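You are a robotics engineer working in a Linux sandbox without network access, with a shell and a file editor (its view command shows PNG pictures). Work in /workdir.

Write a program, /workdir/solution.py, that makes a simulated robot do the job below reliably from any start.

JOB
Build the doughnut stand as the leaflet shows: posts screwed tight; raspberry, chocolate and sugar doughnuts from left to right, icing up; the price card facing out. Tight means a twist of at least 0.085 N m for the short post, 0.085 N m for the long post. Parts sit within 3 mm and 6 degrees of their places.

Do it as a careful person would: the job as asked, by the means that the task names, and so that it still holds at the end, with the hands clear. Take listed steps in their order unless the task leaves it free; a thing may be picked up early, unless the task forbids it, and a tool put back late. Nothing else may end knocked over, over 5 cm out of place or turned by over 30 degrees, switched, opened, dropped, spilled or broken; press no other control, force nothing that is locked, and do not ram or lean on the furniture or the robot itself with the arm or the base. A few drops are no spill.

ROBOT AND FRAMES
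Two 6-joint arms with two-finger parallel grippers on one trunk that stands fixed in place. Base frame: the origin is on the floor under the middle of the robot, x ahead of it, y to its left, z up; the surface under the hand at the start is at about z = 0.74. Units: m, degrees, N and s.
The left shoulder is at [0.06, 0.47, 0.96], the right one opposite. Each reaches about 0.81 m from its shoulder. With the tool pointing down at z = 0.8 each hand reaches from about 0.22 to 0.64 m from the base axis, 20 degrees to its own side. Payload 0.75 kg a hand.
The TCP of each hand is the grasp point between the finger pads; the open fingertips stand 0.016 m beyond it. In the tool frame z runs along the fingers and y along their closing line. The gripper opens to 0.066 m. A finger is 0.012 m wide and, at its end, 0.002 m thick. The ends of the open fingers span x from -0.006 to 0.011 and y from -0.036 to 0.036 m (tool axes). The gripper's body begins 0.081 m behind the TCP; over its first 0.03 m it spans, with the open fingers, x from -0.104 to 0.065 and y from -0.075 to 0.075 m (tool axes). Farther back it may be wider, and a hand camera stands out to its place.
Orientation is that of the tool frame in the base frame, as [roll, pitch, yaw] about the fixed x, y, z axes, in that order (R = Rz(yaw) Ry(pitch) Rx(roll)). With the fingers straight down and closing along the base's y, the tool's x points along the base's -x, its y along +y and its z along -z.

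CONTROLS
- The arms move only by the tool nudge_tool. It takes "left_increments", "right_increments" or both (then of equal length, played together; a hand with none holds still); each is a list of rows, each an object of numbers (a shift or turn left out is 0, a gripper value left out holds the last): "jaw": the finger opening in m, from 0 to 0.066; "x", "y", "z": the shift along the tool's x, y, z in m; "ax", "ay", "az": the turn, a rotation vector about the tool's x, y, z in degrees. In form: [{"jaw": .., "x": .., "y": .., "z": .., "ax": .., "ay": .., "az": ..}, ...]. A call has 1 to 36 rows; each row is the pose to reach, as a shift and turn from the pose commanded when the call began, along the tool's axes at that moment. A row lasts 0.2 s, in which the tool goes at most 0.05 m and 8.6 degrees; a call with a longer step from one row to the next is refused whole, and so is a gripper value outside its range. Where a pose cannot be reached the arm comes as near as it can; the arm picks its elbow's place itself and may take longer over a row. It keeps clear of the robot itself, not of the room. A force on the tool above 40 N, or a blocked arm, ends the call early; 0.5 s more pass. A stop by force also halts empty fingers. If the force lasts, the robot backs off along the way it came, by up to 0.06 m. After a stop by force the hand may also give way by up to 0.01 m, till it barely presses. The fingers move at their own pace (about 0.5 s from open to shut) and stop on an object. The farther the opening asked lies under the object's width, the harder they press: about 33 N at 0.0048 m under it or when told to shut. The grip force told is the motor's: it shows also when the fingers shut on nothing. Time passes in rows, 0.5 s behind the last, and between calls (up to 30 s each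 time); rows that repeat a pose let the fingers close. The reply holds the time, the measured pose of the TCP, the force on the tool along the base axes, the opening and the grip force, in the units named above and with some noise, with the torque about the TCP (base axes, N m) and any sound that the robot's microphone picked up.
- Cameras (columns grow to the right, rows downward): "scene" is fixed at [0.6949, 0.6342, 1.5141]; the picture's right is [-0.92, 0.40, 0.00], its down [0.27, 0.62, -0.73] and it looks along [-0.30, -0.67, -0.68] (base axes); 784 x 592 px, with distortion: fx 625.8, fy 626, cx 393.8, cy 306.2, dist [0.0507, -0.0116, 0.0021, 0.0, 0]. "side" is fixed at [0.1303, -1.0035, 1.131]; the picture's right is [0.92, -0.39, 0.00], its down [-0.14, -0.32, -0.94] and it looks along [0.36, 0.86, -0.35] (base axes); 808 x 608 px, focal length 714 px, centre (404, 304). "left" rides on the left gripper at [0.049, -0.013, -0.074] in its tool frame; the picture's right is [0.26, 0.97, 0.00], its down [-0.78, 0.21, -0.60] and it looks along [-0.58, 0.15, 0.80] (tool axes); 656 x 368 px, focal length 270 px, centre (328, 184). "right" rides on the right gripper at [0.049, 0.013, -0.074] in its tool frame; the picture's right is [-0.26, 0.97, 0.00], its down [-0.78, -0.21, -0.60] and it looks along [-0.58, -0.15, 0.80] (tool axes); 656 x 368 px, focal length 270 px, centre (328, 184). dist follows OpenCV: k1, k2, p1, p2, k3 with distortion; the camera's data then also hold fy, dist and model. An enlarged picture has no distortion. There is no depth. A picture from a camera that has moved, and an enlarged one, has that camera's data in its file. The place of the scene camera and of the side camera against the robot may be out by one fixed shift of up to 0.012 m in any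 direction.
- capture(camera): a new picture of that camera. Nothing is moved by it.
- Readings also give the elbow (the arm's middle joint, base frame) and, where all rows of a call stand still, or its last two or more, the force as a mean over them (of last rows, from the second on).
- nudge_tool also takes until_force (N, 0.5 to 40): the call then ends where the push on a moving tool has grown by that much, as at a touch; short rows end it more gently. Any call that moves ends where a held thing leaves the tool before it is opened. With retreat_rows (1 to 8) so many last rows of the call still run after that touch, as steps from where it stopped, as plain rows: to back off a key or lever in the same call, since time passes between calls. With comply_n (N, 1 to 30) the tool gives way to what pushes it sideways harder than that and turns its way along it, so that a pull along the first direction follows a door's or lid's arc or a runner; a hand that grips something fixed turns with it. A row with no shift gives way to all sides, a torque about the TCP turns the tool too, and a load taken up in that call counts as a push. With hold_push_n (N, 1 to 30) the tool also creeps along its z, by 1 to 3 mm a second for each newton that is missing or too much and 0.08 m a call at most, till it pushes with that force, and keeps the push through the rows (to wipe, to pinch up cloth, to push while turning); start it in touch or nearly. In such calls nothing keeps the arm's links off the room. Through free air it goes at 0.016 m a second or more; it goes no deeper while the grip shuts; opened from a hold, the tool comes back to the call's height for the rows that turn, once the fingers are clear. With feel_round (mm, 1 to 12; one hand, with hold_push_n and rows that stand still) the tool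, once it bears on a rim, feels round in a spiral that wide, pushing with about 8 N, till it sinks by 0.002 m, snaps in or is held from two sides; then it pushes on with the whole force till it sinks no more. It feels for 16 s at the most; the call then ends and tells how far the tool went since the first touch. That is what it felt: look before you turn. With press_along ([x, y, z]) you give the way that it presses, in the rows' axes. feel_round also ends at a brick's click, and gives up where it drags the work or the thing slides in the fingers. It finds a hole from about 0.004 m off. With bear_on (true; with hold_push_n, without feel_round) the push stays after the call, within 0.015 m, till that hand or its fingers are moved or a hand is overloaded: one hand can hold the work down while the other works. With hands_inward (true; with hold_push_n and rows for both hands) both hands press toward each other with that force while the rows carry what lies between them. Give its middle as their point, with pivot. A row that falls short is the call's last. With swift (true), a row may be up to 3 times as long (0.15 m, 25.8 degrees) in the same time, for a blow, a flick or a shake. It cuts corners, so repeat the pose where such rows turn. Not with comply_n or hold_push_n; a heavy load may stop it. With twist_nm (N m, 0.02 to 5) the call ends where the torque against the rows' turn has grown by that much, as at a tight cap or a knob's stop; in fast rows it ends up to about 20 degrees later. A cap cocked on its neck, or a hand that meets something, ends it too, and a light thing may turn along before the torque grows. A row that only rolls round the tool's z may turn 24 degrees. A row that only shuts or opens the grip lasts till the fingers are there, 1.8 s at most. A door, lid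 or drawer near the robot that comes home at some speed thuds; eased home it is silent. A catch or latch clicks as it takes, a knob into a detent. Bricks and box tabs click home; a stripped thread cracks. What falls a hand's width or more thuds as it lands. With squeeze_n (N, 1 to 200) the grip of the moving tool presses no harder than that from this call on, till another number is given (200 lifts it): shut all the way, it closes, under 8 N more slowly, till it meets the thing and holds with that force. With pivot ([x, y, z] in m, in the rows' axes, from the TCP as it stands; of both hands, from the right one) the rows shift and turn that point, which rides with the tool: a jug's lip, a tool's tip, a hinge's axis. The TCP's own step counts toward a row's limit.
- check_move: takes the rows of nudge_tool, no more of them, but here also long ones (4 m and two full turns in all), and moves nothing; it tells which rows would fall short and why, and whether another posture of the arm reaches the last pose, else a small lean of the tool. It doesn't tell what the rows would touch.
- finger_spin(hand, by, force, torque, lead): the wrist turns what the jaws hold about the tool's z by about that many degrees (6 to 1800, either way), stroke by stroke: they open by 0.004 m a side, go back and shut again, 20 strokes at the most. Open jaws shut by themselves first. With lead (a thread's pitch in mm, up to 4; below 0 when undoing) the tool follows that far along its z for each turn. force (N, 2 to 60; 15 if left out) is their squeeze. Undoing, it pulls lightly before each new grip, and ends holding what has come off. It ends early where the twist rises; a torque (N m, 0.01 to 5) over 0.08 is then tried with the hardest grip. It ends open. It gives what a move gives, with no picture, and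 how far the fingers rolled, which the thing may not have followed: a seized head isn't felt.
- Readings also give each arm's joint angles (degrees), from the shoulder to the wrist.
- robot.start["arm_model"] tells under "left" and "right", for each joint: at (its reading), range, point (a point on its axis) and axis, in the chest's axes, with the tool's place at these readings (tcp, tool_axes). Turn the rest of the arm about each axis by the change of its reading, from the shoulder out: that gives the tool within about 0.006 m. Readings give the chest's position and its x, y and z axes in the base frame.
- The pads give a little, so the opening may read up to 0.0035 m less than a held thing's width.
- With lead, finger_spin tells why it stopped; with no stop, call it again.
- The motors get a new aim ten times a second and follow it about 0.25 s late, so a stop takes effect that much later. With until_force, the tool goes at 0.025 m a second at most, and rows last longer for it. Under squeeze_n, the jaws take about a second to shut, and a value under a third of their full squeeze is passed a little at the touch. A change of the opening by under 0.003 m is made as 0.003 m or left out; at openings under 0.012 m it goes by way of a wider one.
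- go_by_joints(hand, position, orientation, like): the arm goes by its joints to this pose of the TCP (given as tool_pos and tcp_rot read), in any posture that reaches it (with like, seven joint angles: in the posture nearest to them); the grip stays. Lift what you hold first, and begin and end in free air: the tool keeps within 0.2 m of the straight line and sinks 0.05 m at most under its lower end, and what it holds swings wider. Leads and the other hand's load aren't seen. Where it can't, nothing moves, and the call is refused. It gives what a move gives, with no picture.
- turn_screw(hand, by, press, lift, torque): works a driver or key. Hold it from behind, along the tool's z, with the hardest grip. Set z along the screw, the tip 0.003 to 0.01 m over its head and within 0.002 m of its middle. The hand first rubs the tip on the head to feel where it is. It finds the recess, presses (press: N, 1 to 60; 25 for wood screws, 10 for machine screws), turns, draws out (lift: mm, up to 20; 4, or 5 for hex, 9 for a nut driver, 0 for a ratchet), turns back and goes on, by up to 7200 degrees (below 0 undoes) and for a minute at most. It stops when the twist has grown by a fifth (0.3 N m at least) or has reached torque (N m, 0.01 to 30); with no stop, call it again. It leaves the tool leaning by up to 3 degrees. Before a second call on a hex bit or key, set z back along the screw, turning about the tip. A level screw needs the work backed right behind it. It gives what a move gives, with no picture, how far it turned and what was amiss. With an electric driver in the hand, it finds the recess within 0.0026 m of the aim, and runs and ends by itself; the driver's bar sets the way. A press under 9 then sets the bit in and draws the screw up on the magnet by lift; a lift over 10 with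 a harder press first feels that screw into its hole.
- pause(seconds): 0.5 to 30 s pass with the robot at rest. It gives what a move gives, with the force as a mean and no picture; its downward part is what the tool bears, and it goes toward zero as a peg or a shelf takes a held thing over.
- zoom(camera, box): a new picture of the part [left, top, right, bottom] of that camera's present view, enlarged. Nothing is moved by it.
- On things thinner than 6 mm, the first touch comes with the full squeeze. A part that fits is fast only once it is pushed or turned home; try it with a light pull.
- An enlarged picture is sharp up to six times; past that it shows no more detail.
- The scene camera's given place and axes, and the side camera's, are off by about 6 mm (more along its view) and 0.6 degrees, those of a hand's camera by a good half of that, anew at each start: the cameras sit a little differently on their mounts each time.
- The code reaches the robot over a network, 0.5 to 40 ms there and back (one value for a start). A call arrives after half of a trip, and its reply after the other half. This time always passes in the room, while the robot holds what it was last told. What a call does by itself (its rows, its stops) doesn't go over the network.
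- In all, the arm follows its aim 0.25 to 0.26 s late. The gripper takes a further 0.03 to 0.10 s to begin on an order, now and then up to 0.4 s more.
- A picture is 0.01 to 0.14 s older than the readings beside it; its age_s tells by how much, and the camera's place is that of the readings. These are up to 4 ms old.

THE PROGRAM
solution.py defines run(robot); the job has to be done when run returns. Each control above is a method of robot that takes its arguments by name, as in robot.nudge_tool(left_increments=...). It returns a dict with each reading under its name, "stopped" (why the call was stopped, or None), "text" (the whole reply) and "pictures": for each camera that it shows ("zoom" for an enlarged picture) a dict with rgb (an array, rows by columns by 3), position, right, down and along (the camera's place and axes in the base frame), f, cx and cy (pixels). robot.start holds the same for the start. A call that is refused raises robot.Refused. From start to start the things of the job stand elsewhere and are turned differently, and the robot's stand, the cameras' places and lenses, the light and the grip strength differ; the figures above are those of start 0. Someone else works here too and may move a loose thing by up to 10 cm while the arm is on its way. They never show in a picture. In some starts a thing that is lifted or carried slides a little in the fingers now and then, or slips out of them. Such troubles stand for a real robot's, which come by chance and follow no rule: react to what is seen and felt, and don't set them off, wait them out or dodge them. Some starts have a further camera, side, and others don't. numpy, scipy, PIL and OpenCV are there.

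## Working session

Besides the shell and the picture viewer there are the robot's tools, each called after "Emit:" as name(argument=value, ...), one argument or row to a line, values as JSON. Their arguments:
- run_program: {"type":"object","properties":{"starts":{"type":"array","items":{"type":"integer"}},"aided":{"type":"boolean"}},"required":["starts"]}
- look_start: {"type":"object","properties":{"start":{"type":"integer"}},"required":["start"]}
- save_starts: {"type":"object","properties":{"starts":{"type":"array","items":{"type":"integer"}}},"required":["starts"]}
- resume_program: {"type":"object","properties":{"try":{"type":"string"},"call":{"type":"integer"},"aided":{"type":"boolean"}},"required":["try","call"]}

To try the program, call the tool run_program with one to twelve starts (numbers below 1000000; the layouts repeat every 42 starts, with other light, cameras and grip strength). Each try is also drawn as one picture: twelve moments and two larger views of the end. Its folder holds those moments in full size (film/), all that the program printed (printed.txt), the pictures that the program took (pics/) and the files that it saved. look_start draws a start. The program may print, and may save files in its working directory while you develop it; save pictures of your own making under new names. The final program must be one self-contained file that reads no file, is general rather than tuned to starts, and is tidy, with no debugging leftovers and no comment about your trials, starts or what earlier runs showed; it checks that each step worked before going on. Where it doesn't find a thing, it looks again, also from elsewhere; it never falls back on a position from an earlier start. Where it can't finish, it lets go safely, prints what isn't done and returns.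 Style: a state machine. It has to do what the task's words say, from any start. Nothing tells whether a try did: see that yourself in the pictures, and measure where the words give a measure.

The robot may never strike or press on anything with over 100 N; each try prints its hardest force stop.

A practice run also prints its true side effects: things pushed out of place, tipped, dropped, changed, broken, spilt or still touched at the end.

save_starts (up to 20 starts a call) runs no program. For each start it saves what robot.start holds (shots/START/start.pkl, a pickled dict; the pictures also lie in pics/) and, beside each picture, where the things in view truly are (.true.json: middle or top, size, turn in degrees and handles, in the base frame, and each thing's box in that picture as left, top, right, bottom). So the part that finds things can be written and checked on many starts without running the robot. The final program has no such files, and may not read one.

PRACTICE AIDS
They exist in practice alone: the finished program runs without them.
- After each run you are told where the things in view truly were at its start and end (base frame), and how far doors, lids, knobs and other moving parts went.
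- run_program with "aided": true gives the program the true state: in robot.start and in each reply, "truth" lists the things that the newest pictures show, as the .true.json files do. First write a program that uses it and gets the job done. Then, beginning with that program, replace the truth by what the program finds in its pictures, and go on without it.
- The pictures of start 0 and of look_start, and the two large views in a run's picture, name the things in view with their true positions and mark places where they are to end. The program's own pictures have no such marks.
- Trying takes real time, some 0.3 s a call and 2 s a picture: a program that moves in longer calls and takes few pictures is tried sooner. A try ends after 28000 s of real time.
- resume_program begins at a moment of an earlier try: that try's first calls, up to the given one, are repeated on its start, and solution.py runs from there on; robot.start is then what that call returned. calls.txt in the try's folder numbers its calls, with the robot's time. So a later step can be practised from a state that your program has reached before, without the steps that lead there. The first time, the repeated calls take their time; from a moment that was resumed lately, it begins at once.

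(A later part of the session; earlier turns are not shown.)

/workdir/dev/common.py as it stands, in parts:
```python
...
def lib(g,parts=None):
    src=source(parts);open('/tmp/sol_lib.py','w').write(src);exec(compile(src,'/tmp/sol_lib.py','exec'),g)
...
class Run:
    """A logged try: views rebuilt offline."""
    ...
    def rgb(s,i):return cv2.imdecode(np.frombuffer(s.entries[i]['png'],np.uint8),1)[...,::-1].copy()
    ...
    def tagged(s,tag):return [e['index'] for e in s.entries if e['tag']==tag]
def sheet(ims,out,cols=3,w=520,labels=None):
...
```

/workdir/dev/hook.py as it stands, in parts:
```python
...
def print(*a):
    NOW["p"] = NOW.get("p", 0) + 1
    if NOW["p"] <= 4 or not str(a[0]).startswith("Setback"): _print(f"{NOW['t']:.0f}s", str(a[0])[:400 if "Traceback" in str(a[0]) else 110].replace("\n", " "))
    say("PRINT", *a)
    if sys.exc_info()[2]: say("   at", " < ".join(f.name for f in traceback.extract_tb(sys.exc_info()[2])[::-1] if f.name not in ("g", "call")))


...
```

```bash
cd /workdir/dev; python3 judge.py 045; cd ..; F='veins\|   fit\|   held \|== call\|press\|picked\|find_base\|roll\|play\|hauled\|outlines'; for s in 42 56; do echo "--- $s"; grep -v "$F" runs/045_start$s/trace.txt | grep "bench\|PRINT\|seek\|study\|  at " | cut -c1-190; done
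```

```text
045_start102 OK  sb 0 | rasp 0.2 1.2 1.1 | choc 0.5 2.1 1.1 1.2 | sugar 1.2 0.9 1.2 post 819 | card 0.8 z791 yaw 0 t0 | tw [0.085, 0.085, 0.085] t 1622.4
045_start42 BAD sb 11 | rasp 0.7 1.4 0.5 post 819 | choc 2.4 2.9 1.9 3.2 | sugar -- -- -- | card -- | tw [0.085, 0.085, 0.085] t 2948.1
045_start50 OK  sb 1 | rasp 1.0 1.3 0.6 post 819 | choc 1.4 0.9 1.8 1.8 | sugar 1.4 1.5 1.4 | card 0.2 z791 yaw 0 t0 | tw [0.085, 0.085, 0.085] t 2150.9
045_start56 OK  sb 5 | rasp 1.7 1.4 0.7 | choc 1.3 0.7 0.3 0.9 | sugar 0.9 0.9 1.1 post 819 | card 1.1 z791 yaw 0 t0 | tw [0.085, 0.085, 0.085] t 2696.7
045_start60 OK  sb 4 | rasp 0.9 1.7 1.7 | choc 1.1 1.7 1.3 1.7 | sugar 1.2 1.2 0.6 post 819 | card 0.7 z791 yaw 1 t0 | tw [0.085, 0.085, 0.085] t 2166.3
045_start64 OK  sb 0 | rasp 1.6 1.6 1.6 post 819 | choc 1.0 1.0 1.9 1.1 | sugar 3.5 3.4 0.4 | card 0.4 z791 yaw 0 t0 | tw [0.085, 0.085, 0.085] t 1554.9
045_start70 OK  sb 0 | rasp 1.5 0.1 1.0 post 819 | choc 0.2 1.3 0.2 1.1 | sugar 1.0 1.7 1.1 | card 0.7 z791 yaw 0 t0 | tw [0.085, 0.085, 0.085] t 1761.7
045_start90 OK  sb 0 | rasp 1.1 0.3 0.8 post 819 | choc 0.7 0.7 2.1 2.0 | sugar 1.5 0.9 2.3 | card 0.9 z791 yaw 1 t0 | tw [0.085, 0.085, 0.085] t 1660.9
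--- 42
142s c76 v33 bench {'disc': 3, 'card': 1, 'raspberry': 3, 'chocolate': 4, 'sugar': 0, 'overturned doughnut': 0, 'short post': 0, 'long post': 0} base [435.7 -54.4] -78
182s c91 v39 study True raspberry [ 292.3 -549.3  756. ] lean 5 to -84 {'name': 'mini raspberry doughnut', 'centre': [0.283, -0.552, 0.754], 'size': [0.056, 0.053, 0.021], 'yaw': -113.0, 'ti
194s c97 v42 study True raspberry [ 661.2 -338.4  750.5] lean 0 to 0 {'name': 'mini raspberry doughnut', 'centre': [0.653, -0.346, 0.75], 'size': [0.056, 0.053, 0.021], 'yaw': 78.0, 'tilt': 
207s c103 v45 seek overturned doughnut [array([ 488. , -312. ,  778.5]), array([ 408. , -308. ,  778.5]), array([ 404. , -344. ,  790.5])]
220s c109 v48 study True chocolate [ 505.3 -333.3  758.8] lean 4 to 89 {'name': 'mini chocolate doughnut', 'centre': [0.497, -0.34, 0.756], 'size': [0.056, 0.053, 0.021], 'yaw': -6.0, 'tilt'
232s c115 v51 study True chocolate [ 421.4 -329.1  759.5] lean 7 to -0 {'name': 'mini chocolate doughnut', 'centre': [0.412, -0.334, 0.756], 'size': [0.056, 0.053, 0.021], 'yaw': 128.0, 'til
244s c121 v54 study True chocolate [ 421.1 -329.9  758.8] lean 5 to -56 {'name': 'mini chocolate doughnut', 'centre': [0.412, -0.334, 0.756], 'size': [0.056, 0.053, 0.021], 'yaw': 128.0, 'ti
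244s c121 v54 seek overturned doughnut [array([ 488. , -312. ,  778.5]), array([ 408. , -308. ,  778.5]), array([ 404. , -344. ,  790.5])]
258s c127 v57 study True chocolate [ 505.  -333.4  759. ] lean 4 to 61 {'name': 'mini chocolate doughnut', 'centre': [0.497, -0.34, 0.756], 'size': [0.056, 0.053, 0.021], 'yaw': -6.0, 'tilt'
270s c133 v60 study True chocolate [ 420.9 -328.9  760.1] lean 6 to 17 {'name': 'mini chocolate doughnut', 'centre': [0.412, -0.334, 0.756], 'size': [0.056, 0.053, 0.021], 'yaw': 128.0, 'til
282s c139 v63 study True chocolate [ 421.  -330.1  759.4] lean 7 to -51 {'name': 'mini chocolate doughnut', 'centre': [0.412, -0.334, 0.756], 'size': [0.056, 0.053, 0.021], 'yaw': 128.0, 'ti
282s c139 v63 seek overturned doughnut [array([ 488. , -312. ,  778.5]), array([ 408. , -308. ,  778.5]), array([ 404. , -344. ,  790.5])]
297s c145 v66 study True chocolate [ 505.1 -333.6  758.8] lean 4 to 54 {'name': 'mini chocolate doughnut', 'centre': [0.497, -0.34, 0.756], 'size': [0.056, 0.053, 0.021], 'yaw': -6.0, 'tilt'
309s c151 v69 study True chocolate [ 421.3 -329.1  760.1] lean 7 to 8 {'name': 'mini chocolate doughnut', 'centre': [0.412, -0.334, 0.756], 'size': [0.056, 0.053, 0.021], 'yaw': 128.0, 'tilt
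321s c157 v72 study True chocolate [ 420.8 -329.8  759.6] lean 7 to -46 {'name': 'mini chocolate doughnut', 'centre': [0.412, -0.334, 0.756], 'size': [0.056, 0.053, 0.021], 'yaw': 128.0, 'ti
1052s c685 v123 PRINT Setback in DOUGHNUTS: a raspberry is not where it was
1052s c685 v123    at measure < pick < fetch < doughnuts < work
1113s c729 v142 bench {'disc': 0, 'card': 1, 'raspberry': 2, 'chocolate': 4, 'sugar': 1, 'overturned doughnut': 0, 'short post': 0, 'long post': 0} base [368.7   5.5] -58
1126s c735 v145 study True raspberry [ 292.4 -549.2  756.1] lean 5 to -85 {'name': 'mini raspberry doughnut', 'centre': [0.283, -0.552, 0.754], 'size': [0.056, 0.053, 0.021], 'yaw': -113.0, 
1158s c749 v151 seek overturned doughnut []
1158s c749 v151 seek overturned doughnut []
1158s c749 v151 seek overturned doughnut []
1346s c851 v173 PRINT Setback in DOUGHNUTS: no raspberry is in sight
1346s c851 v173    at fetch < doughnuts < work
1403s c893 v192 bench {'disc': 0, 'card': 1, 'raspberry': 1, 'chocolate': 4, 'sugar': 0, 'overturned doughnut': 0, 'short post': 0, 'long post': 0} base [368.9   5.5] -58
1453s c914 v201 seek overturned doughnut [array([ 316. , -416. ,  790.5])]
1470s c921 v204 study True chocolate [ 330.6 -432.5  760. ] lean 5 to -91 {'name': 'mini chocolate doughnut', 'centre': [0.322, -0.436, 0.756], 'size': [0.056, 0.053, 0.021], 'yaw': 80.0, 't
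1470s c921 v204 seek overturned doughnut [array([ 316. , -416. ,  790.5])]
1484s c927 v207 study True chocolate [ 330.7 -432.5  759.8] lean 4 to -95 {'name': 'mini chocolate doughnut', 'centre': [0.322, -0.436, 0.756], 'size': [0.056, 0.053, 0.021], 'yaw': 80.0, 't
1484s c927 v207 seek overturned doughnut [array([ 316. , -416. ,  790.5])]
1499s c933 v210 study True chocolate [ 330.9 -432.5  759.7] lean 4 to -102 {'name': 'mini chocolate doughnut', 'centre': [0.322, -0.436, 0.756], 'size': [0.056, 0.053, 0.021], 'yaw': 80.0, '
1900s c1159 v262 PRINT Setback in DOUGHNUTS: no sugar is in sight
1900s c1159 v262    at fetch < doughnuts < work
1963s c1202 v281 bench {'disc': 0, 'card': 1, 'raspberry': 0, 'chocolate': 0, 'sugar': 0, 'overturned doughnut': 0, 'short post': 0, 'long post': 0} base [368.6   5.7] -58
2004s c1221 v290 seek overturned doughnut []
2004s c1221 v290 seek overturned doughnut []
2004s c1221 v290 seek overturned doughnut []
2022s c1227 v293 PRINT Setback in DOUGHNUTS: no sugar is in sight
2022s c1227 v293    at fetch < doughnuts < work
2084s c1270 v312 bench {'disc': 0, 'card': 1, 'raspberry': 0, 'chocolate': 0, 'sugar': 0, 'overturned doughnut': 0, 'short post': 0, 'long post': 0} base [368.9   5.8] -58
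2130s c1290 v321 seek overturned doughnut []
2130s c1290 v321 seek overturned doughnut []
2130s c1290 v321 seek overturned doughnut []
2155s c1300 v325 PRINT Setback in DOUGHNUTS: no sugar is in sight
2155s c1300 v325    at fetch < doughnuts < work
2217s c1343 v344 bench {'disc': 0, 'card': 1, 'raspberry': 0, 'chocolate': 0, 'sugar': 0, 'overturned doughnut': 0, 'short post': 0, 'long post': 0} base [368.6   6.2] -58
2264s c1363 v353 seek overturned doughnut []
2264s c1363 v353 seek overturned doughnut []
2264s c1363 v353 seek overturned doughnut []
2289s c1373 v357 PRINT Setback in DOUGHNUTS: no sugar is in sight
2289s c1373 v357    at fetch < doughnuts < work
2351s c1416 v376 bench {'disc': 0, 'card': 1, 'raspberry': 0, 'chocolate': 0, 'sugar': 0, 'overturned doughnut': 0, 'short post': 0, 'long post': 0} base [368.6   6. ] -58
2398s c1436 v385 seek overturned doughnut []
2398s c1436 v385 seek overturned doughnut []
2398s c1436 v385 seek overturned doughnut []
2419s c1443 v388 PRINT Setback in DOUGHNUTS: no sugar is in sight
2419s c1443 v388    at fetch < doughnuts < work
2481s c1486 v407 bench {'disc': 0, 'card': 1, 'raspberry': 0, 'chocolate': 0, 'sugar': 0, 'overturned doughnut': 0, 'short post': 0, 'long post': 0} base [368.6   5.6] -58
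2527s c1506 v416 seek overturned doughnut []
2527s c1506 v416 seek overturned doughnut []
2527s c1506 v416 seek overturned doughnut []
2549s c1513 v419 PRINT Setback in DOUGHNUTS: no sugar is in sight
2549s c1513 v419    at fetch < doughnuts < work
2613s c1556 v438 bench {'disc': 0, 'card': 1, 'raspberry': 0, 'chocolate': 0, 'sugar': 0, 'overturned doughnut': 0, 'short post': 0, 'long post': 0} base [369.1   5.6] -58
2660s c1576 v447 seek overturned doughnut []
2660s c1576 v447 seek overturned doughnut []
2660s c1576 v447 seek overturned doughnut []
2685s c1586 v451 PRINT Setback in DOUGHNUTS: no sugar is in sight
2685s c1586 v451    at fetch < doughnuts < work
2744s c1629 v470 bench {'disc': 0, 'card': 1, 'raspberry': 0, 'chocolate': 0, 'sugar': 0, 'overturned doughnut': 0, 'short post': 0, 'long post': 0} base [368.8   6.1] -58
2791s c1649 v479 seek overturned doughnut []
2791s c1649 v479 seek overturned doughnut []
2791s c1649 v479 seek overturned doughnut []
2812s c1656 v482 PRINT Setback in DOUGHNUTS: no sugar is in sight
2812s c1656 v482    at fetch < doughnuts < work
2874s c1699 v501 bench {'disc': 0, 'card': 1, 'raspberry': 0, 'chocolate': 0, 'sugar': 0, 'overturned doughnut': 0, 'short post': 0, 'long post': 0} base [368.7   5.4] -58
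2921s c1719 v510 seek overturned doughnut []
2921s c1719 v510 seek overturned doughnut []
2921s c1719 v510 seek overturned doughnut []
2942s c1726 v513 PRINT Setback in DOUGHNUTS: no sugar is in sight
2942s c1726 v513    at fetch < doughnuts < work
2948s c1727 v513 PRINT Not done: 3 sugar doughnuts are not on their post.
--- 56
153s c77 v33 bench {'disc': 3, 'card': 1, 'raspberry': 3, 'chocolate': 4, 'sugar': 1, 'overturned doughnut': 0, 'short post': 0, 'long post': 0} base [514.7  38.6] -80
185s c90 v39 seek overturned doughnut [array([ 556. , -172. ,  778.5]), array([ 556. , -172. ,  790.5]), array([ 652. , -252. ,  778.5])]
203s c97 v42 study True chocolate [ 579.7 -182.   756.5] lean 0 to 0 {'name': 'mini chocolate doughnut', 'centre': [0.576, -0.179, 0.756], 'size': [0.056, 0.053, 0.021], 'yaw': -6.0, 'tilt':
215s c103 v45 study True chocolate [ 579.4 -181.9  758. ] lean 5 to 91 {'name': 'mini chocolate doughnut', 'centre': [0.576, -0.179, 0.756], 'size': [0.056, 0.053, 0.021], 'yaw': -6.0, 'tilt
227s c109 v48 study True raspberry [ 676.5 -260.3  756.5] lean 0 to 0 {'name': 'mini raspberry doughnut', 'centre': [0.672, -0.257, 0.756], 'size': [0.056, 0.053, 0.021], 'yaw': 93.0, 'tilt'
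227s c109 v48 seek overturned doughnut [array([ 556. , -172. ,  778.5]), array([ 556. , -172. ,  790.5]), array([ 652. , -252. ,  778.5])]
242s c115 v51 study True chocolate [ 579.4 -182.   757.7] lean 4 to 98 {'name': 'mini chocolate doughnut', 'centre': [0.576, -0.179, 0.756], 'size': [0.056, 0.053, 0.021], 'yaw': -6.0, 'tilt
254s c121 v54 study True chocolate [ 579.4 -181.9  758.1] lean 4 to 93 {'name': 'mini chocolate doughnut', 'centre': [0.576, -0.179, 0.756], 'size': [0.056, 0.053, 0.021], 'yaw': -6.0, 'tilt
266s c127 v57 study True raspberry [ 675.7 -260.4  756.5] lean 0 to 0 {'name': 'mini raspberry doughnut', 'centre': [0.672, -0.257, 0.756], 'size': [0.056, 0.053, 0.021], 'yaw': 93.0, 'tilt'
1141s c751 v125 PRINT Setback in DOUGHNUTS: a raspberry is not where it was
1141s c751 v125    at measure < pick < fetch < doughnuts < work
1200s c793 v144 bench {'disc': 0, 'card': 1, 'raspberry': 2, 'chocolate': 4, 'sugar': 1, 'overturned doughnut': 0, 'short post': 0, 'long post': 0} base [446.1 163.3] -101
1213s c799 v147 study True sugar [ 671.  -408.6  752.2] lean 11 to -108 {'name': 'mini sugar doughnut', 'centre': [0.667, -0.405, 0.755], 'size': [0.056, 0.053, 0.021], 'yaw': 96.0, 'tilt': 
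1244s c813 v153 seek overturned doughnut [array([ 556. , -176. ,  778.5]), array([ 552. , -172. ,  790.5]), array([ 472. , -168. ,  778.5])]
1257s c819 v156 study True chocolate [ 580.  -181.9  757.2] lean 3 to 116 {'name': 'mini chocolate doughnut', 'centre': [0.576, -0.179, 0.756], 'size': [0.056, 0.053, 0.021], 'yaw': -6.0, 't
1269s c825 v159 study True chocolate [ 579.8 -182.1  757.2] lean 4 to 126 {'name': 'mini chocolate doughnut', 'centre': [0.576, -0.179, 0.756], 'size': [0.056, 0.053, 0.021], 'yaw': -6.0, 't
1281s c831 v162 study True chocolate [ 495.  -176.4  757.7] lean 5 to -72 {'name': 'mini chocolate doughnut', 'centre': [0.491, -0.173, 0.756], 'size': [0.056, 0.053, 0.021], 'yaw': 128.0, '
1281s c831 v162 seek overturned doughnut [array([ 556. , -176. ,  778.5]), array([ 552. , -172. ,  790.5]), array([ 472. , -168. ,  778.5])]
1294s c837 v165 study True chocolate [ 579.8 -182.3  756.5] lean 0 to 0 {'name': 'mini chocolate doughnut', 'centre': [0.576, -0.179, 0.756], 'size': [0.056, 0.053, 0.021], 'yaw': -6.0, 'til
1306s c843 v168 study True chocolate [ 579.9 -181.9  757.7] lean 3 to 112 {'name': 'mini chocolate doughnut', 'centre': [0.576, -0.179, 0.756], 'size': [0.056, 0.053, 0.021], 'yaw': -6.0, 't
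1319s c849 v171 study True chocolate [ 494.8 -176.6  757.8] lean 5 to -69 {'name': 'mini chocolate doughnut', 'centre': [0.491, -0.173, 0.756], 'size': [0.056, 0.053, 0.021], 'yaw': 128.0, '
1990s c1229 v243 PRINT Setback in DOUGHNUTS: no sugar is in sight
1990s c1229 v243    at fetch < doughnuts < work
2048s c1271 v262 bench {'disc': 0, 'card': 1, 'raspberry': 0, 'chocolate': 0, 'sugar': 1, 'overturned doughnut': 0, 'short post': 0, 'long post': 0} base [446.2 163.2] -101
2100s c1292 v271 seek overturned doughnut []
2207s c1352 v283 PRINT Setback in DOUGHNUTS: no sugar is in sight
2207s c1352 v283    at fetch < doughnuts < work
2265s c1394 v302 bench {'disc': 0, 'card': 1, 'raspberry': 0, 'chocolate': 0, 'sugar': 0, 'overturned doughnut': 0, 'short post': 0, 'long post': 0} base [446.2 163.1] -101
2306s c1413 v311 seek overturned doughnut []
2325s c1420 v314 PRINT Setback in DOUGHNUTS: no sugar is in sight
2325s c1420 v314    at fetch < doughnuts < work
2384s c1462 v333 bench {'disc': 0, 'card': 1, 'raspberry': 0, 'chocolate': 0, 'sugar': 0, 'overturned doughnut': 0, 'short post': 0, 'long post': 0} base [446.  163.6] -101
2425s c1481 v342 seek overturned doughnut []
2444s c1488 v345 PRINT Setback in DOUGHNUTS: no sugar is in sight
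2444s c1488 v345    at fetch < doughnuts < work
2502s c1530 v364 bench {'disc': 0, 'card': 1, 'raspberry': 0, 'chocolate': 0, 'sugar': 1, 'overturned doughnut': 0, 'short post': 0, 'long post': 0} base [445.8 163.1] -101
2697s c1669 v394 PRINT The doughnut stand is built.
```

```bash
cd /workdir; sed -n 60,175p src/60_bench.py
```

```text
        return [part for part in parts if under is None or part[2] > under[2] + 0.002 or footprint_gap(under, part) > -0.002]

    def floor_at(self, place):
        """The height of what a round part rests on here; half way at the tray's edge."""
        if footprint_gap(np.asarray(place), self.stand_obstacles()[0]) < 0:
            return MARBLE
        return TABLE + (TRAY - TABLE) * ramp(footprint_gap(np.asarray(place), self.tray), 0.024, -0.004)

    def lies_flat(self, thing):
        """Whether a round part lies level on the bare table or tray, clear of all that it could lean on."""
        gaps = [footprint_gap(thing.place, part) for part in self.obstacles(but=[thing]) if part is not self.tray]
        return (thing.pose[2, 2] > 0.998 and thing.place[2] < TRAY + 0.002 and min(gaps) > 0.024
                and not -0.008 < footprint_gap(thing.place, self.tray) < 0.028)

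    def wanted(self, kind):
        """How many of a kind the stand still lacks; any doughnut that is not in sight may lie overturned."""
        if kind == OVERTURNED:
            return sum(map(self.missing, FLAVOURS))
        return PART_COUNTS[kind] - sum(kinds.count(kind) for kinds in self.built)

    def loose(self, kind):
        """The surest sightings of a kind, no more of them than are still wanted."""
        return [thing for thing in self.things if thing.kind == kind][:self.wanted(kind)]

    def missing(self, kind):
        return self.wanted(kind) - len(self.loose(kind))

    def parts(self):
        return [thing for kind in KINDS for thing in self.loose(kind)]

    def strays(self):
        """The parts that lie awry or icing down, or on top of something."""
        return [thing for thing in self.parts() if thing.kind != "card"
                and (thing.kind == OVERTURNED or not thing.is_upright or thing.place[2] > TRAY + 0.01)]

    def adopt(self, thing):
        """Takes note of a part that has been found; False if it is known already or none of its kind is missing."""
        known = self.parts()
        if not self.missing(thing.kind) or any(np.linalg.norm(other.middle - thing.middle) < 0.012 for other in known):
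            return False
        self.things = [thing] + [other for other in self.things if other in known or flat_distance(other.place, thing.place) > 0.04]
        return True

    def open_floor(self):
        """The cells of the map where a loose part can be."""
        behind = apply(inverse(self.leaflet), np.dstack([MAP, np.zeros(MAP.shape[:2])]))[..., 0]
        return (self.margins > 0) & (behind < 0.2)

    def read(self, atlas):
        """Finds the fixtures anew, with the card and the round parts that lie on the table."""
        if self.tray is None:
            self.leaflet, self.margins = spot_leaflet(atlas), table_margins(atlas)
        self.tray = spot_tray(atlas)
        allowed = self.open_floor() & (footprint_gap(MAP, self.stand_obstacles()[0]) > 0.01)
        self.read_rack(atlas, allowed)
        allowed &= footprint_gap(MAP, box_on_table(self.rack, RACK)) > 0.012
        sightings = spot_round_things(atlas, allowed)
        self.read_holder(atlas, allowed, sightings)
        self.things = [Thing(kind, pose(np.r_[place, self.floor_at(place)])) for kind, place, _ in sightings
                       if footprint_gap(place, box_on_table(self.holder, HOLDER)) > 0.012]
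        if not self.card_in_slot:
            self.things.append(Thing("card", self.holder @ pose((0.0, 0.0, HOLDER_FLOOR))))

    def read_posts(self, atlas):
        """Sees which posts stand in the rack, and which stand loose on their studs."""
        feet = [self.rack @ pose((x, 0.0, RACK_FLOOR)) for x in RACK_HOLES]
        self.things += [Thing(kind, foot) for foot in feet for kind in [atlas.post_at(foot[:3, 3])] if kind]
        for stud, kinds in enumerate(self.built):
            if kinds and not self.twists[stud]:
                stands = atlas.post_at(self.stand.place(STUDS[stud] + THREAD_START * UP)) is not None
                kinds[1:], self.turns[stud] = [POSTS[stud]] * stands, self.turns[stud] * stands

    def seek(self, kind, views):
        """The likeliest sightings of a part that has fallen or has been put aside."""
        tall = self.stand_obstacles()[1:] + [thing.obstacle() for thing in self.things if thing.kind in POSTS]
        known = tall + self.fixtures()[1:3]
        atlas = Atlas(views, [prism_points(part, self.floor_at(part[:2]), 0.003) for part in known])
        allowed = self.open_floor() & (np.min([footprint_gap(MAP, part) for part in known + self.fixtures()[:1]], axis=0) > 0.003)
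        allowed &= np.min([flat_distance(MAP, shoulder) for shoulder in SHOULDERS.values()], axis=0) < 0.76
        for thing in self.parts():
            allowed &= flat_distance(MAP, thing.place) > (0.035 if kind in POSTS else 0.025)
        if kind in POSTS:
            place, score = spot_standing_post(atlas, allowed)
            foot = np.r_[place, self.floor_at(place)]
            sightings = [(pose(foot), score * (atlas.post_at(foot) == kind))]
            sightings += [spot_lying_post(atlas, POST_LENGTHS[kind], floor, allowed) for floor in FLOORS]
        else:
            sightings = [(pose(np.r_[place, floor]), score) for floor in FLOORS
                         for seen, place, score in spot_round_things(atlas, allowed, floor, "plain", 0.3)
                         if (seen == "disc") == (kind == "disc")]
        return [Thing(kind, frame) for frame, score in sorted(sightings, key=lambda sighting: -sighting[1])[:3] if score > 0.3]

    def read_rack(self, atlas, allowed):
        guess, score = spot_block(RACK, *(atlas.layer(rating, TABLE + RACK[2]) for rating in ("warm", "ground")), allowed)
        if score < 0.55:
            raise Setback("the rack of posts is not in sight")
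        self.rack = fit_shape(atlas.nearest(guess[:3, 3], 6), RACK_SHAPE, guess, (0.01, 0.01, 0.0002, 0.01, 0.01, 4),
                              rate_rack, (0.012, 0.005, 0.003))[0]

    def read_holder(self, atlas, allowed, sightings):
        likely = allowed * (1.0 if self.holder is None else flat_distance(MAP, self.holder[:3, 3]) < 0.13)
        for _, place, score in sightings:
            likely = likely * (1 - 0.5 * ramp(score, 0.8, 0.9) * (flat_distance(MAP, place) < 0.04))
        warm, ground = (atlas.layer(rating, TABLE + HOLDER[2]) for rating in ("warm", "ground"))
        holder, score = spot_block(HOLDER, np.maximum(warm, 0.8 * (1 - ground)), ground, likely)
        if score > 0.55:
            self.holder = holder
        elif self.holder is None:
            raise Setback("the card's holder is not in sight")
```

```bash
cd /workdir; grep -n "thread_ring\|read_stack\|top_ring\|retake\|lay_ring\|stack" runs/045_start64/trace.txt | cut -c1-170 | tail -42; grep -n "top_ring\|read_stack" dev/hook.py | cut -c1-250
```

```text
142:899s c607 v86 thread_ring 0
147:916s c619 v88    stack 0 1 raspberry [ 0.2 -0.4] true [ 0.8 -1.3]
163:977s c651 v95 thread_ring 0
168:994s c663 v97    stack 0 2 raspberry [ 1.2 -0.8] true [ 1.8 -1.3]
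170:1005s c669 v98    retaken True left tilt 0 0.0483
172:1014s c678 v99    stack 0 2 raspberry [ 0.3 -1.1] true [ 0.8 -1.3]
188:1070s c709 v106 thread_ring 0
193:1086s c721 v108    stack 0 3 raspberry [ 0.9 -0.5] true [ 0.8 -1.3]
200:1109s c734 v111 thread_ring 1
205:1131s c748 v113    stack 1 1 chocolate [0.4 0. ] true [-0.9 -0.3]
212:1149s c759 v116 thread_ring 1
219:1173s c774 v119    stack 1 2 chocolate [-0.6 -1.1] true [-0.9 -0.3]
226:1190s c784 v122 thread_ring 1
231:1210s c796 v124    stack 1 3 chocolate [-0.9 -0.1] true [-1.9 -0.3]
238:1225s c806 v127 thread_ring 1
243:1247s c821 v129    stack 1 4 chocolate [0.8 2. ] true [0.1 1.7]
245:1259s c826 v130    retaken True right tilt 20 0.0479
247:1271s c835 v131    stack 1 4 chocolate [1.4 0.4] true [ 1.1 -0.3]
254:1292s c847 v134 thread_ring 2
259:1308s c857 v136    stack 2 1 sugar [-0.7  0.2] true [-1.1  0.3]
266:1326s c868 v139 thread_ring 2
271:1344s c882 v141    stack 2 2 sugar [-0.1 -0.5] true [-0.1 -1.7]
278:1359s c891 v144 thread_ring 2
283:1379s c907 v146    stack 2 3 sugar [0.5 1.5] true [0.9 0.3]
285:1392s c915 v147    retaken True right tilt 0 0.0502
287:1399s c920 v148    stack 2 3 sugar [-2.2 -3. ] true [-2.1 -3.7]
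289:1409s c925 v149    retaken True right tilt 0 0.0486
291:1421s c936 v150    stack 2 3 sugar [0.9 2.7] true [0.9 2.3]
293:1431s c941 v151    retaken True right tilt 0 0.0494
295:1438s c946 v152    stack 2 3 sugar [-0.1  1.2] true [-0.1  0.3]
320:1534s c1029 v168    stack 0 3 raspberry [ 0.9 -0.4] true [ 0.8 -1.3]
322:1540s c1031 v169    stack 1 4 chocolate [ 0.9 -0.4] true [ 1.1 -0.3]
324:1549s c1034 v170    stack 2 3 sugar [-0.1  0.4] true [-0.1  0.3]
165:wrap_call(Fitter, "read_stack", tag=True, after=_stack)
```

```bash
cd /workdir/dev; python3 - <<'E'
from common import *
lib(globals())
r=Run('045_start64',globals());idx=r.tagged('read_stack');print(idx,[r.entries[i]['hand'] for i in idx])
sheet([r.rgb(i)[:300,130:530] for i in idx[-9:]],'a.png',3,500,idx[-9:])
E
```

```text
[88, 97, 99, 108, 113, 119, 124, 129, 131, 136, 141, 146, 148, 150, 152, 168, 169, 170] ['left', 'left', 'left', 'left', 'right', 'right', 'right', 'right', 'right', 'right', 'right', 'right', 'right', 'right', 'right', 'left', 'left', 'left']
```

View /workdir/out/a.png

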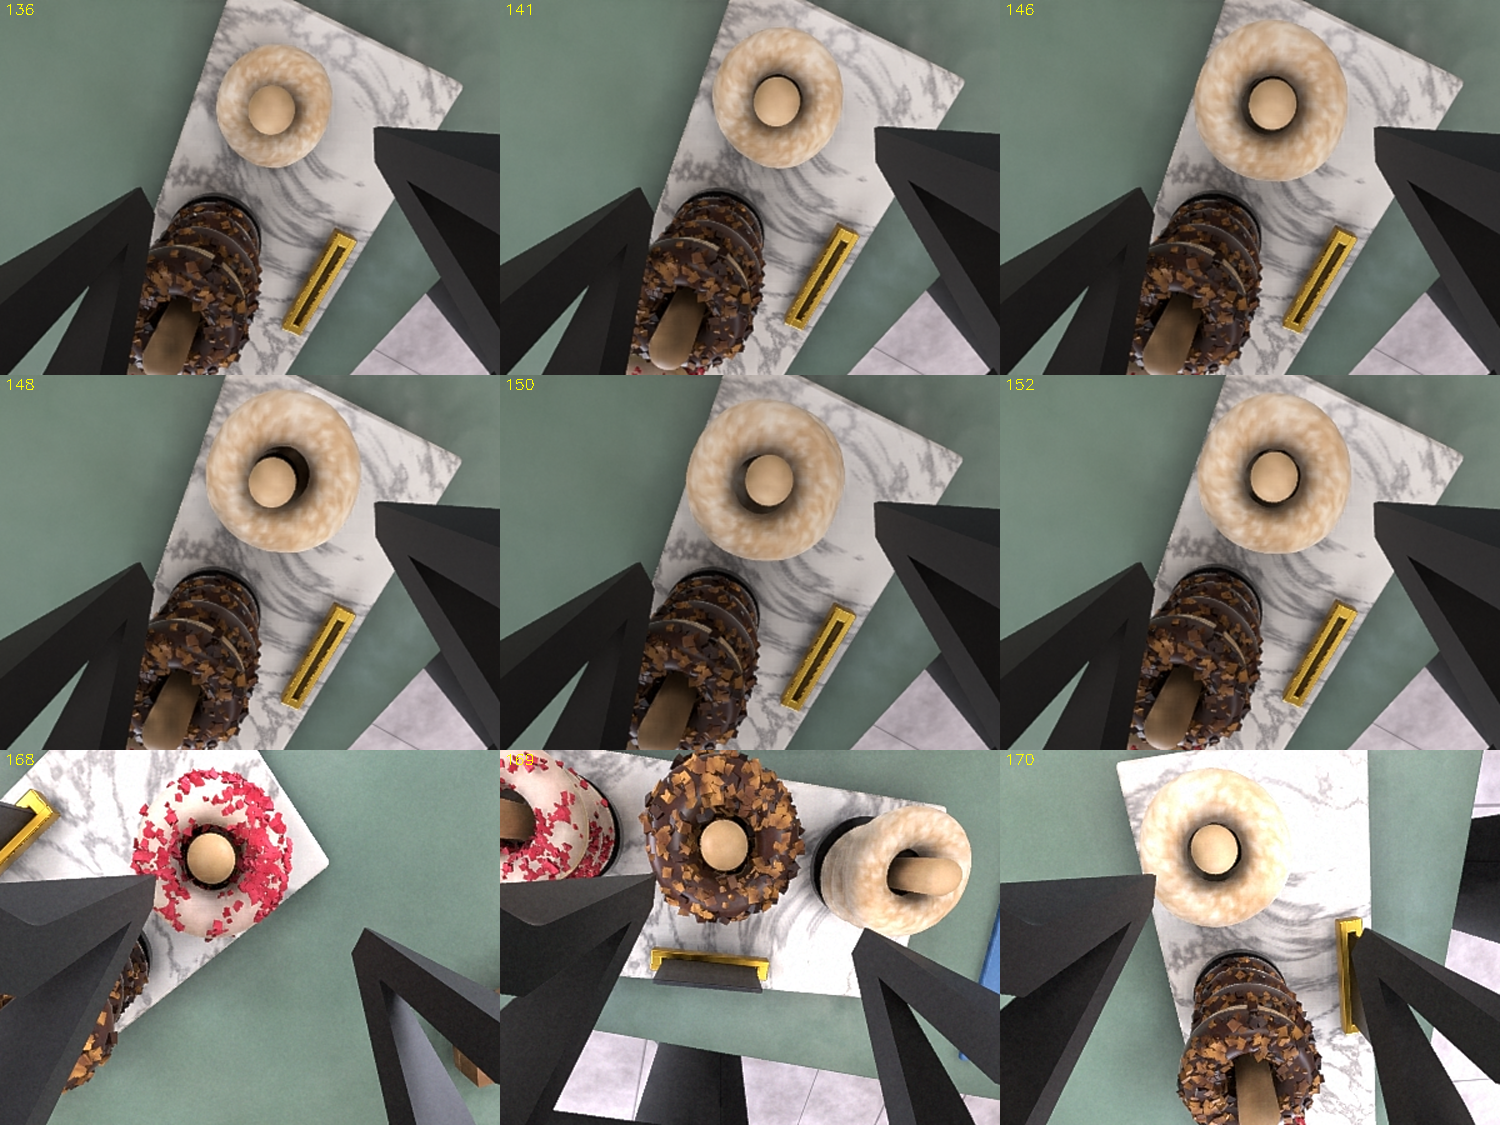

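```bash
cd /workdir && ls && wc -l src/* && cat src/45_atlas.py
```

```text
dev
out
pics
runs
shots
solution.py
src
src_037
src_041
start0
    41 src/10_head.py
    79 src/20_geom.py
   270 src/30_arm.py
    96 src/35_room.py
   199 src/40_view.py
   186 src/45_atlas.py
   135 src/50_stand.py
    94 src/55_calib.py
   190 src/58_things.py
   170 src/60_bench.py
   369 src/65_plan.py
   580 src/70_skills.py
   231 src/80_machine.py
  2640 total
# ---------------------------------------------------------------- the table seen from above
CELL = 0.004
MAP_X, MAP_Y = np.arange(0.12, 0.96, CELL), np.arange(-0.80, 0.80, CELL)
MAP = np.stack(np.meshgrid(MAP_X, MAP_Y, indexing="ij"), -1)


class Atlas:
    """Views laid over one another on a map of the table, but for what they show of the hidden shapes."""

    def __init__(self, views, hidden=()):
        self.views, self.merits = views, [view.merit() * view.beside(hidden) for view in views]

    def merge(self, images, height):
        """The sum of an image for each view, as they fall on the map at this height."""
        total = np.zeros(MAP.shape[:2], np.float32)
        cells = np.array([[0, CELL, MAP_X[0]], [CELL, 0, MAP_Y[0]], [0, 0, height], [0, 0, 1]])
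        for view, merit, image in zip(self.views, self.merits, images):
            lens = np.array([[view.focal, 0, view.centre[0]], [0, view.focal, view.centre[1]], [0, 0, 1]])
            total += cv2.warpPerspective(image * merit, lens @ inverse(view.pose)[:3] @ cells, total.shape[::-1],
                                         flags=cv2.INTER_LINEAR | cv2.WARP_INVERSE_MAP)
        return total

    def coverage(self, height):
        return self.merge([1.0] * len(self.views), height)

    def layer(self, rating, height):
        """The mean of one of the views' ratings, for things at this height."""
        return self.merge((getattr(view, rating) for view in self.views), height) / (self.coverage(height) + 1e-3)

    def nearest(self, place, count):
        """The views that see this place best."""
        merits = [view.sample(merit, view.project(np.reshape(place, (1, 1, 3)))).sum()
                  for view, merit in zip(self.views, self.merits)]
        return [self.views[k] for k in np.argsort(merits)[::-1][:count]]

    def sees_past(self, point):
        """Whether views show the bare table, tray or marble behind this point."""
        pixels = [view.project(point[None])[None] for view in self.views]
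        return sum(view.sample(view.plain * view.open, pixel)[0, 0] for view, pixel in zip(self.views, pixels)) > 0.8

    def post_at(self, foot):
        """The kind of post that stands with its foot here, if any does."""
        if not self.sees_past(foot + 0.068 * UP):
            return "short post" if self.sees_past(foot + 0.096 * UP) else "long post"
        return None


def kernel_grid(half):
    axis = np.arange(-round(half / CELL), round(half / CELL) + 1) * CELL
    return np.stack(np.meshgrid(axis, axis, indexing="ij"), -1)


def box_kernel(size, yaw, half=0.17, offset=(0.0, 0.0)):
    local = kernel_grid(half) @ rot_z(yaw)[:2, :2] - offset
    return np.all(np.abs(local) <= np.asarray(size)[:2] / 2, axis=-1).astype(np.float32)


def border_kernel(size, yaw, half=0.17):
    return box_kernel(size[:2] + 0.05, yaw, half) - box_kernel(size[:2] + 0.016, yaw, half)


def ring_kernel(inner, outer):
    radius = np.linalg.norm(kernel_grid(outer + CELL), axis=-1)
    return (ramp(radius, inner - CELL / 2, inner + CELL / 2) * ramp(radius, outer + CELL / 2, outer - CELL / 2)).astype(np.float32)


def correlate(layer, kernel):
    return cv2.filter2D(layer.astype(np.float32), -1, kernel / kernel.sum(), borderType=cv2.BORDER_CONSTANT)


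def peak_of(score):
    index = np.unravel_index(score.argmax(), score.shape)
    return MAP[index], score[index]


def at_place(layer, places):
    cells = np.rint((np.asarray(places)[..., :2] - MAP[0, 0]) / CELL).astype(int)
    return layer[np.clip(cells[..., 0], 0, len(MAP_X) - 1), np.clip(cells[..., 1], 0, len(MAP_Y) - 1)]


def spot_slab(atlas):
    """Rough pose of the white slab with its brass slot, and a score of the match."""
    white = np.maximum(atlas.layer("white", MARBLE), atlas.layer("brass", MARBLE))
    ground, brass = atlas.layer("ground", MARBLE), atlas.layer("brass", MARBLE + BRASS[2])
    best = (None, 0.0)
    for yaw in range(0, 180, 5):
        shape = (correlate(white - 2 * ground, box_kernel(SLAB, yaw))
                 + 0.5 * correlate(ground - white, border_kernel(SLAB, yaw)))
        for turn in (yaw, yaw - 180):
            slot = correlate(brass, box_kernel(BRASS[:2] + 0.016, turn, 0.09, SLOT[:2]))
            place, score = peak_of(shape * ramp(slot, 0.02, 0.15) + 0.3 * slot)
            if score > best[1]:
                best = (pose(np.r_[place, MARBLE], rot_z(turn)), score)
    return best


def spot_block(size, inside, outside, allowed):
    """Pose on the table of a block of this size, from layers that rate its top and its surroundings, and a score."""
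    best = (None, 0.0)
    for yaw in range(-180, 0, 4):
        half = size[0] / 2 + 0.04
        score = correlate(inside, box_kernel(size, yaw, half)) * correlate(outside, border_kernel(size, yaw, half))
        place, score = peak_of(score * allowed)
        if score > best[1]:
            best = (pose(np.r_[place, TABLE], rot_z(yaw)), score)
    return best


def spot_standing_post(atlas, allowed):
    """The place where wood most likely stands tall, and a score of the match."""
    wood = np.min([atlas.layer("warm", TABLE + height) for height in (0.045, 0.06, 0.075)], axis=0)
    return peak_of(correlate(wood, ring_kernel(-CELL, 0.005)) * allowed)


def spot_lying_post(atlas, length, floor, allowed):
    """The pose of a post of this length that lies on this floor, and a score of the match."""
    height = floor + POST_RADIUS
    size = np.array([length, 2 * POST_RADIUS])
    middle, score = spot_block(size, atlas.layer("warm", height), atlas.layer("plain", height), allowed)
    if middle is None:
        return None, 0.0
    brass = ndimage.maximum_filter(atlas.layer("brass", height), 5)
    ends = [pose(np.r_[middle[:2, 3], height], middle[:3, :3] @ rot_y(turn)) @ pose(-length / 2 * UP) for turn in (90, -90)]
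    return max(ends, key=lambda end: at_place(brass, apply(end, FERRULE / 2 * UP))), score


def spot_leaflet(atlas):
    """The middle of the leaflet's foot, with x pointing behind it."""
    paper, table = 1 - atlas.layer("ground", TABLE), atlas.layer("table", TABLE)
    size, best = np.array([0.09, LEAFLET[0] - 0.01]), (None, -1.0)
    for yaw in range(-21, 22, 3):
        behind = correlate(paper, box_kernel(size, yaw, 0.26, (size[0] / 2, 0.0)))
        ahead = correlate(table, box_kernel((0.016, size[1]), yaw, 0.26, (-0.008, 0.0)))
        beside = sum(correlate(table, box_kernel((0.02, 0.02), yaw, 0.26, (0.01, side * (size[1] / 2 + 0.012))))
                     for side in (-1, 1))
        place, score = peak_of(behind ** 2 * (ahead + 0.2 * beside) * (np.abs(MAP[..., 1]) < 0.4) * (MAP[..., 0] < 0.84))
        if score > best[1]:
            best = (pose(np.r_[place, TABLE], rot_z(yaw)), score)
    return best[0]


def largest_patch(layer):
    """The places of the largest connected part of a layer."""
    labels, count = ndimage.label(layer > 0.5)
    return MAP[labels == 1 + np.argmax(np.bincount(labels.ravel())[1:])] if count else MAP[:0, 0]


def spot_tray(atlas):
    places = largest_patch(atlas.layer("tray", TRAY))
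    if len(places) < 200:
        raise Setback("the tray is not in sight")
    centre, size, yaw = cv2.minAreaRect(places.astype(np.float32))
    return prism(centre, (TABLE + TRAY) / 2, np.array(size) / 2 + CELL / 2, yaw=yaw)


def table_margins(atlas):
    """For each cell of the map, how far it lies inside the table's edges."""
    places = largest_patch(ndimage.grey_closing(atlas.layer("ground", TABLE), 3))
    cells = np.rint((places - MAP[0, 0]) / CELL).astype(np.int32)[:, ::-1]
    top = cv2.fillConvexPoly(np.zeros(MAP.shape[:2], np.uint8), cv2.convexHull(cells), 1)
    return CELL * (ndimage.distance_transform_edt(top) - ndimage.distance_transform_edt(1 - top))


def spot_round_things(atlas, allowed, floor=TRAY - 0.002, backdrop="ground", least=0.5):
    """Discs and doughnuts on a floor of the given rating, as (kind, place, score)."""
    middle, low = floor + 0.015, floor + 0.006
    body, beside = ring_kernel(0.013, 0.025), ring_kernel(0.033, 0.041)
    bare = atlas.layer(backdrop, middle)
    colours = [correlate(atlas.layer(rating, middle + 0.004), body) for rating in ("light", "crimson", "warmth")]
    iced = ramp(correlate(atlas.layer("warm", middle + 0.004), body) + colours[1], 0.3, 0.5)
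    rings = correlate(1 - bare, body) ** 2 * (0.3 + 0.7 * correlate(bare, beside)) * iced
    discs = (correlate(atlas.layer("dark", low), ring_kernel(0.005, 0.025))
             * (0.3 + 0.7 * correlate(atlas.layer(backdrop, low), beside)))
    score, found = np.maximum(rings, discs) * allowed * (atlas.coverage(middle) > 0.5), []
    while score.max() > least:
        place, peak = peak_of(score)
        kind = "disc" if at_place(discs - rings, place) > 0 else flavour_of(*(at_place(colour, place) for colour in colours))
        found.append((kind, place, peak))
        score[flat_distance(MAP, place) < 0.045] = 0.0
    return found


def flavour_of(light, crimson, warmth):
    return "raspberry" if crimson > 0.08 else "sugar" if warmth < 0.4 else "chocolate" if light < 0.82 else OVERTURNED
```

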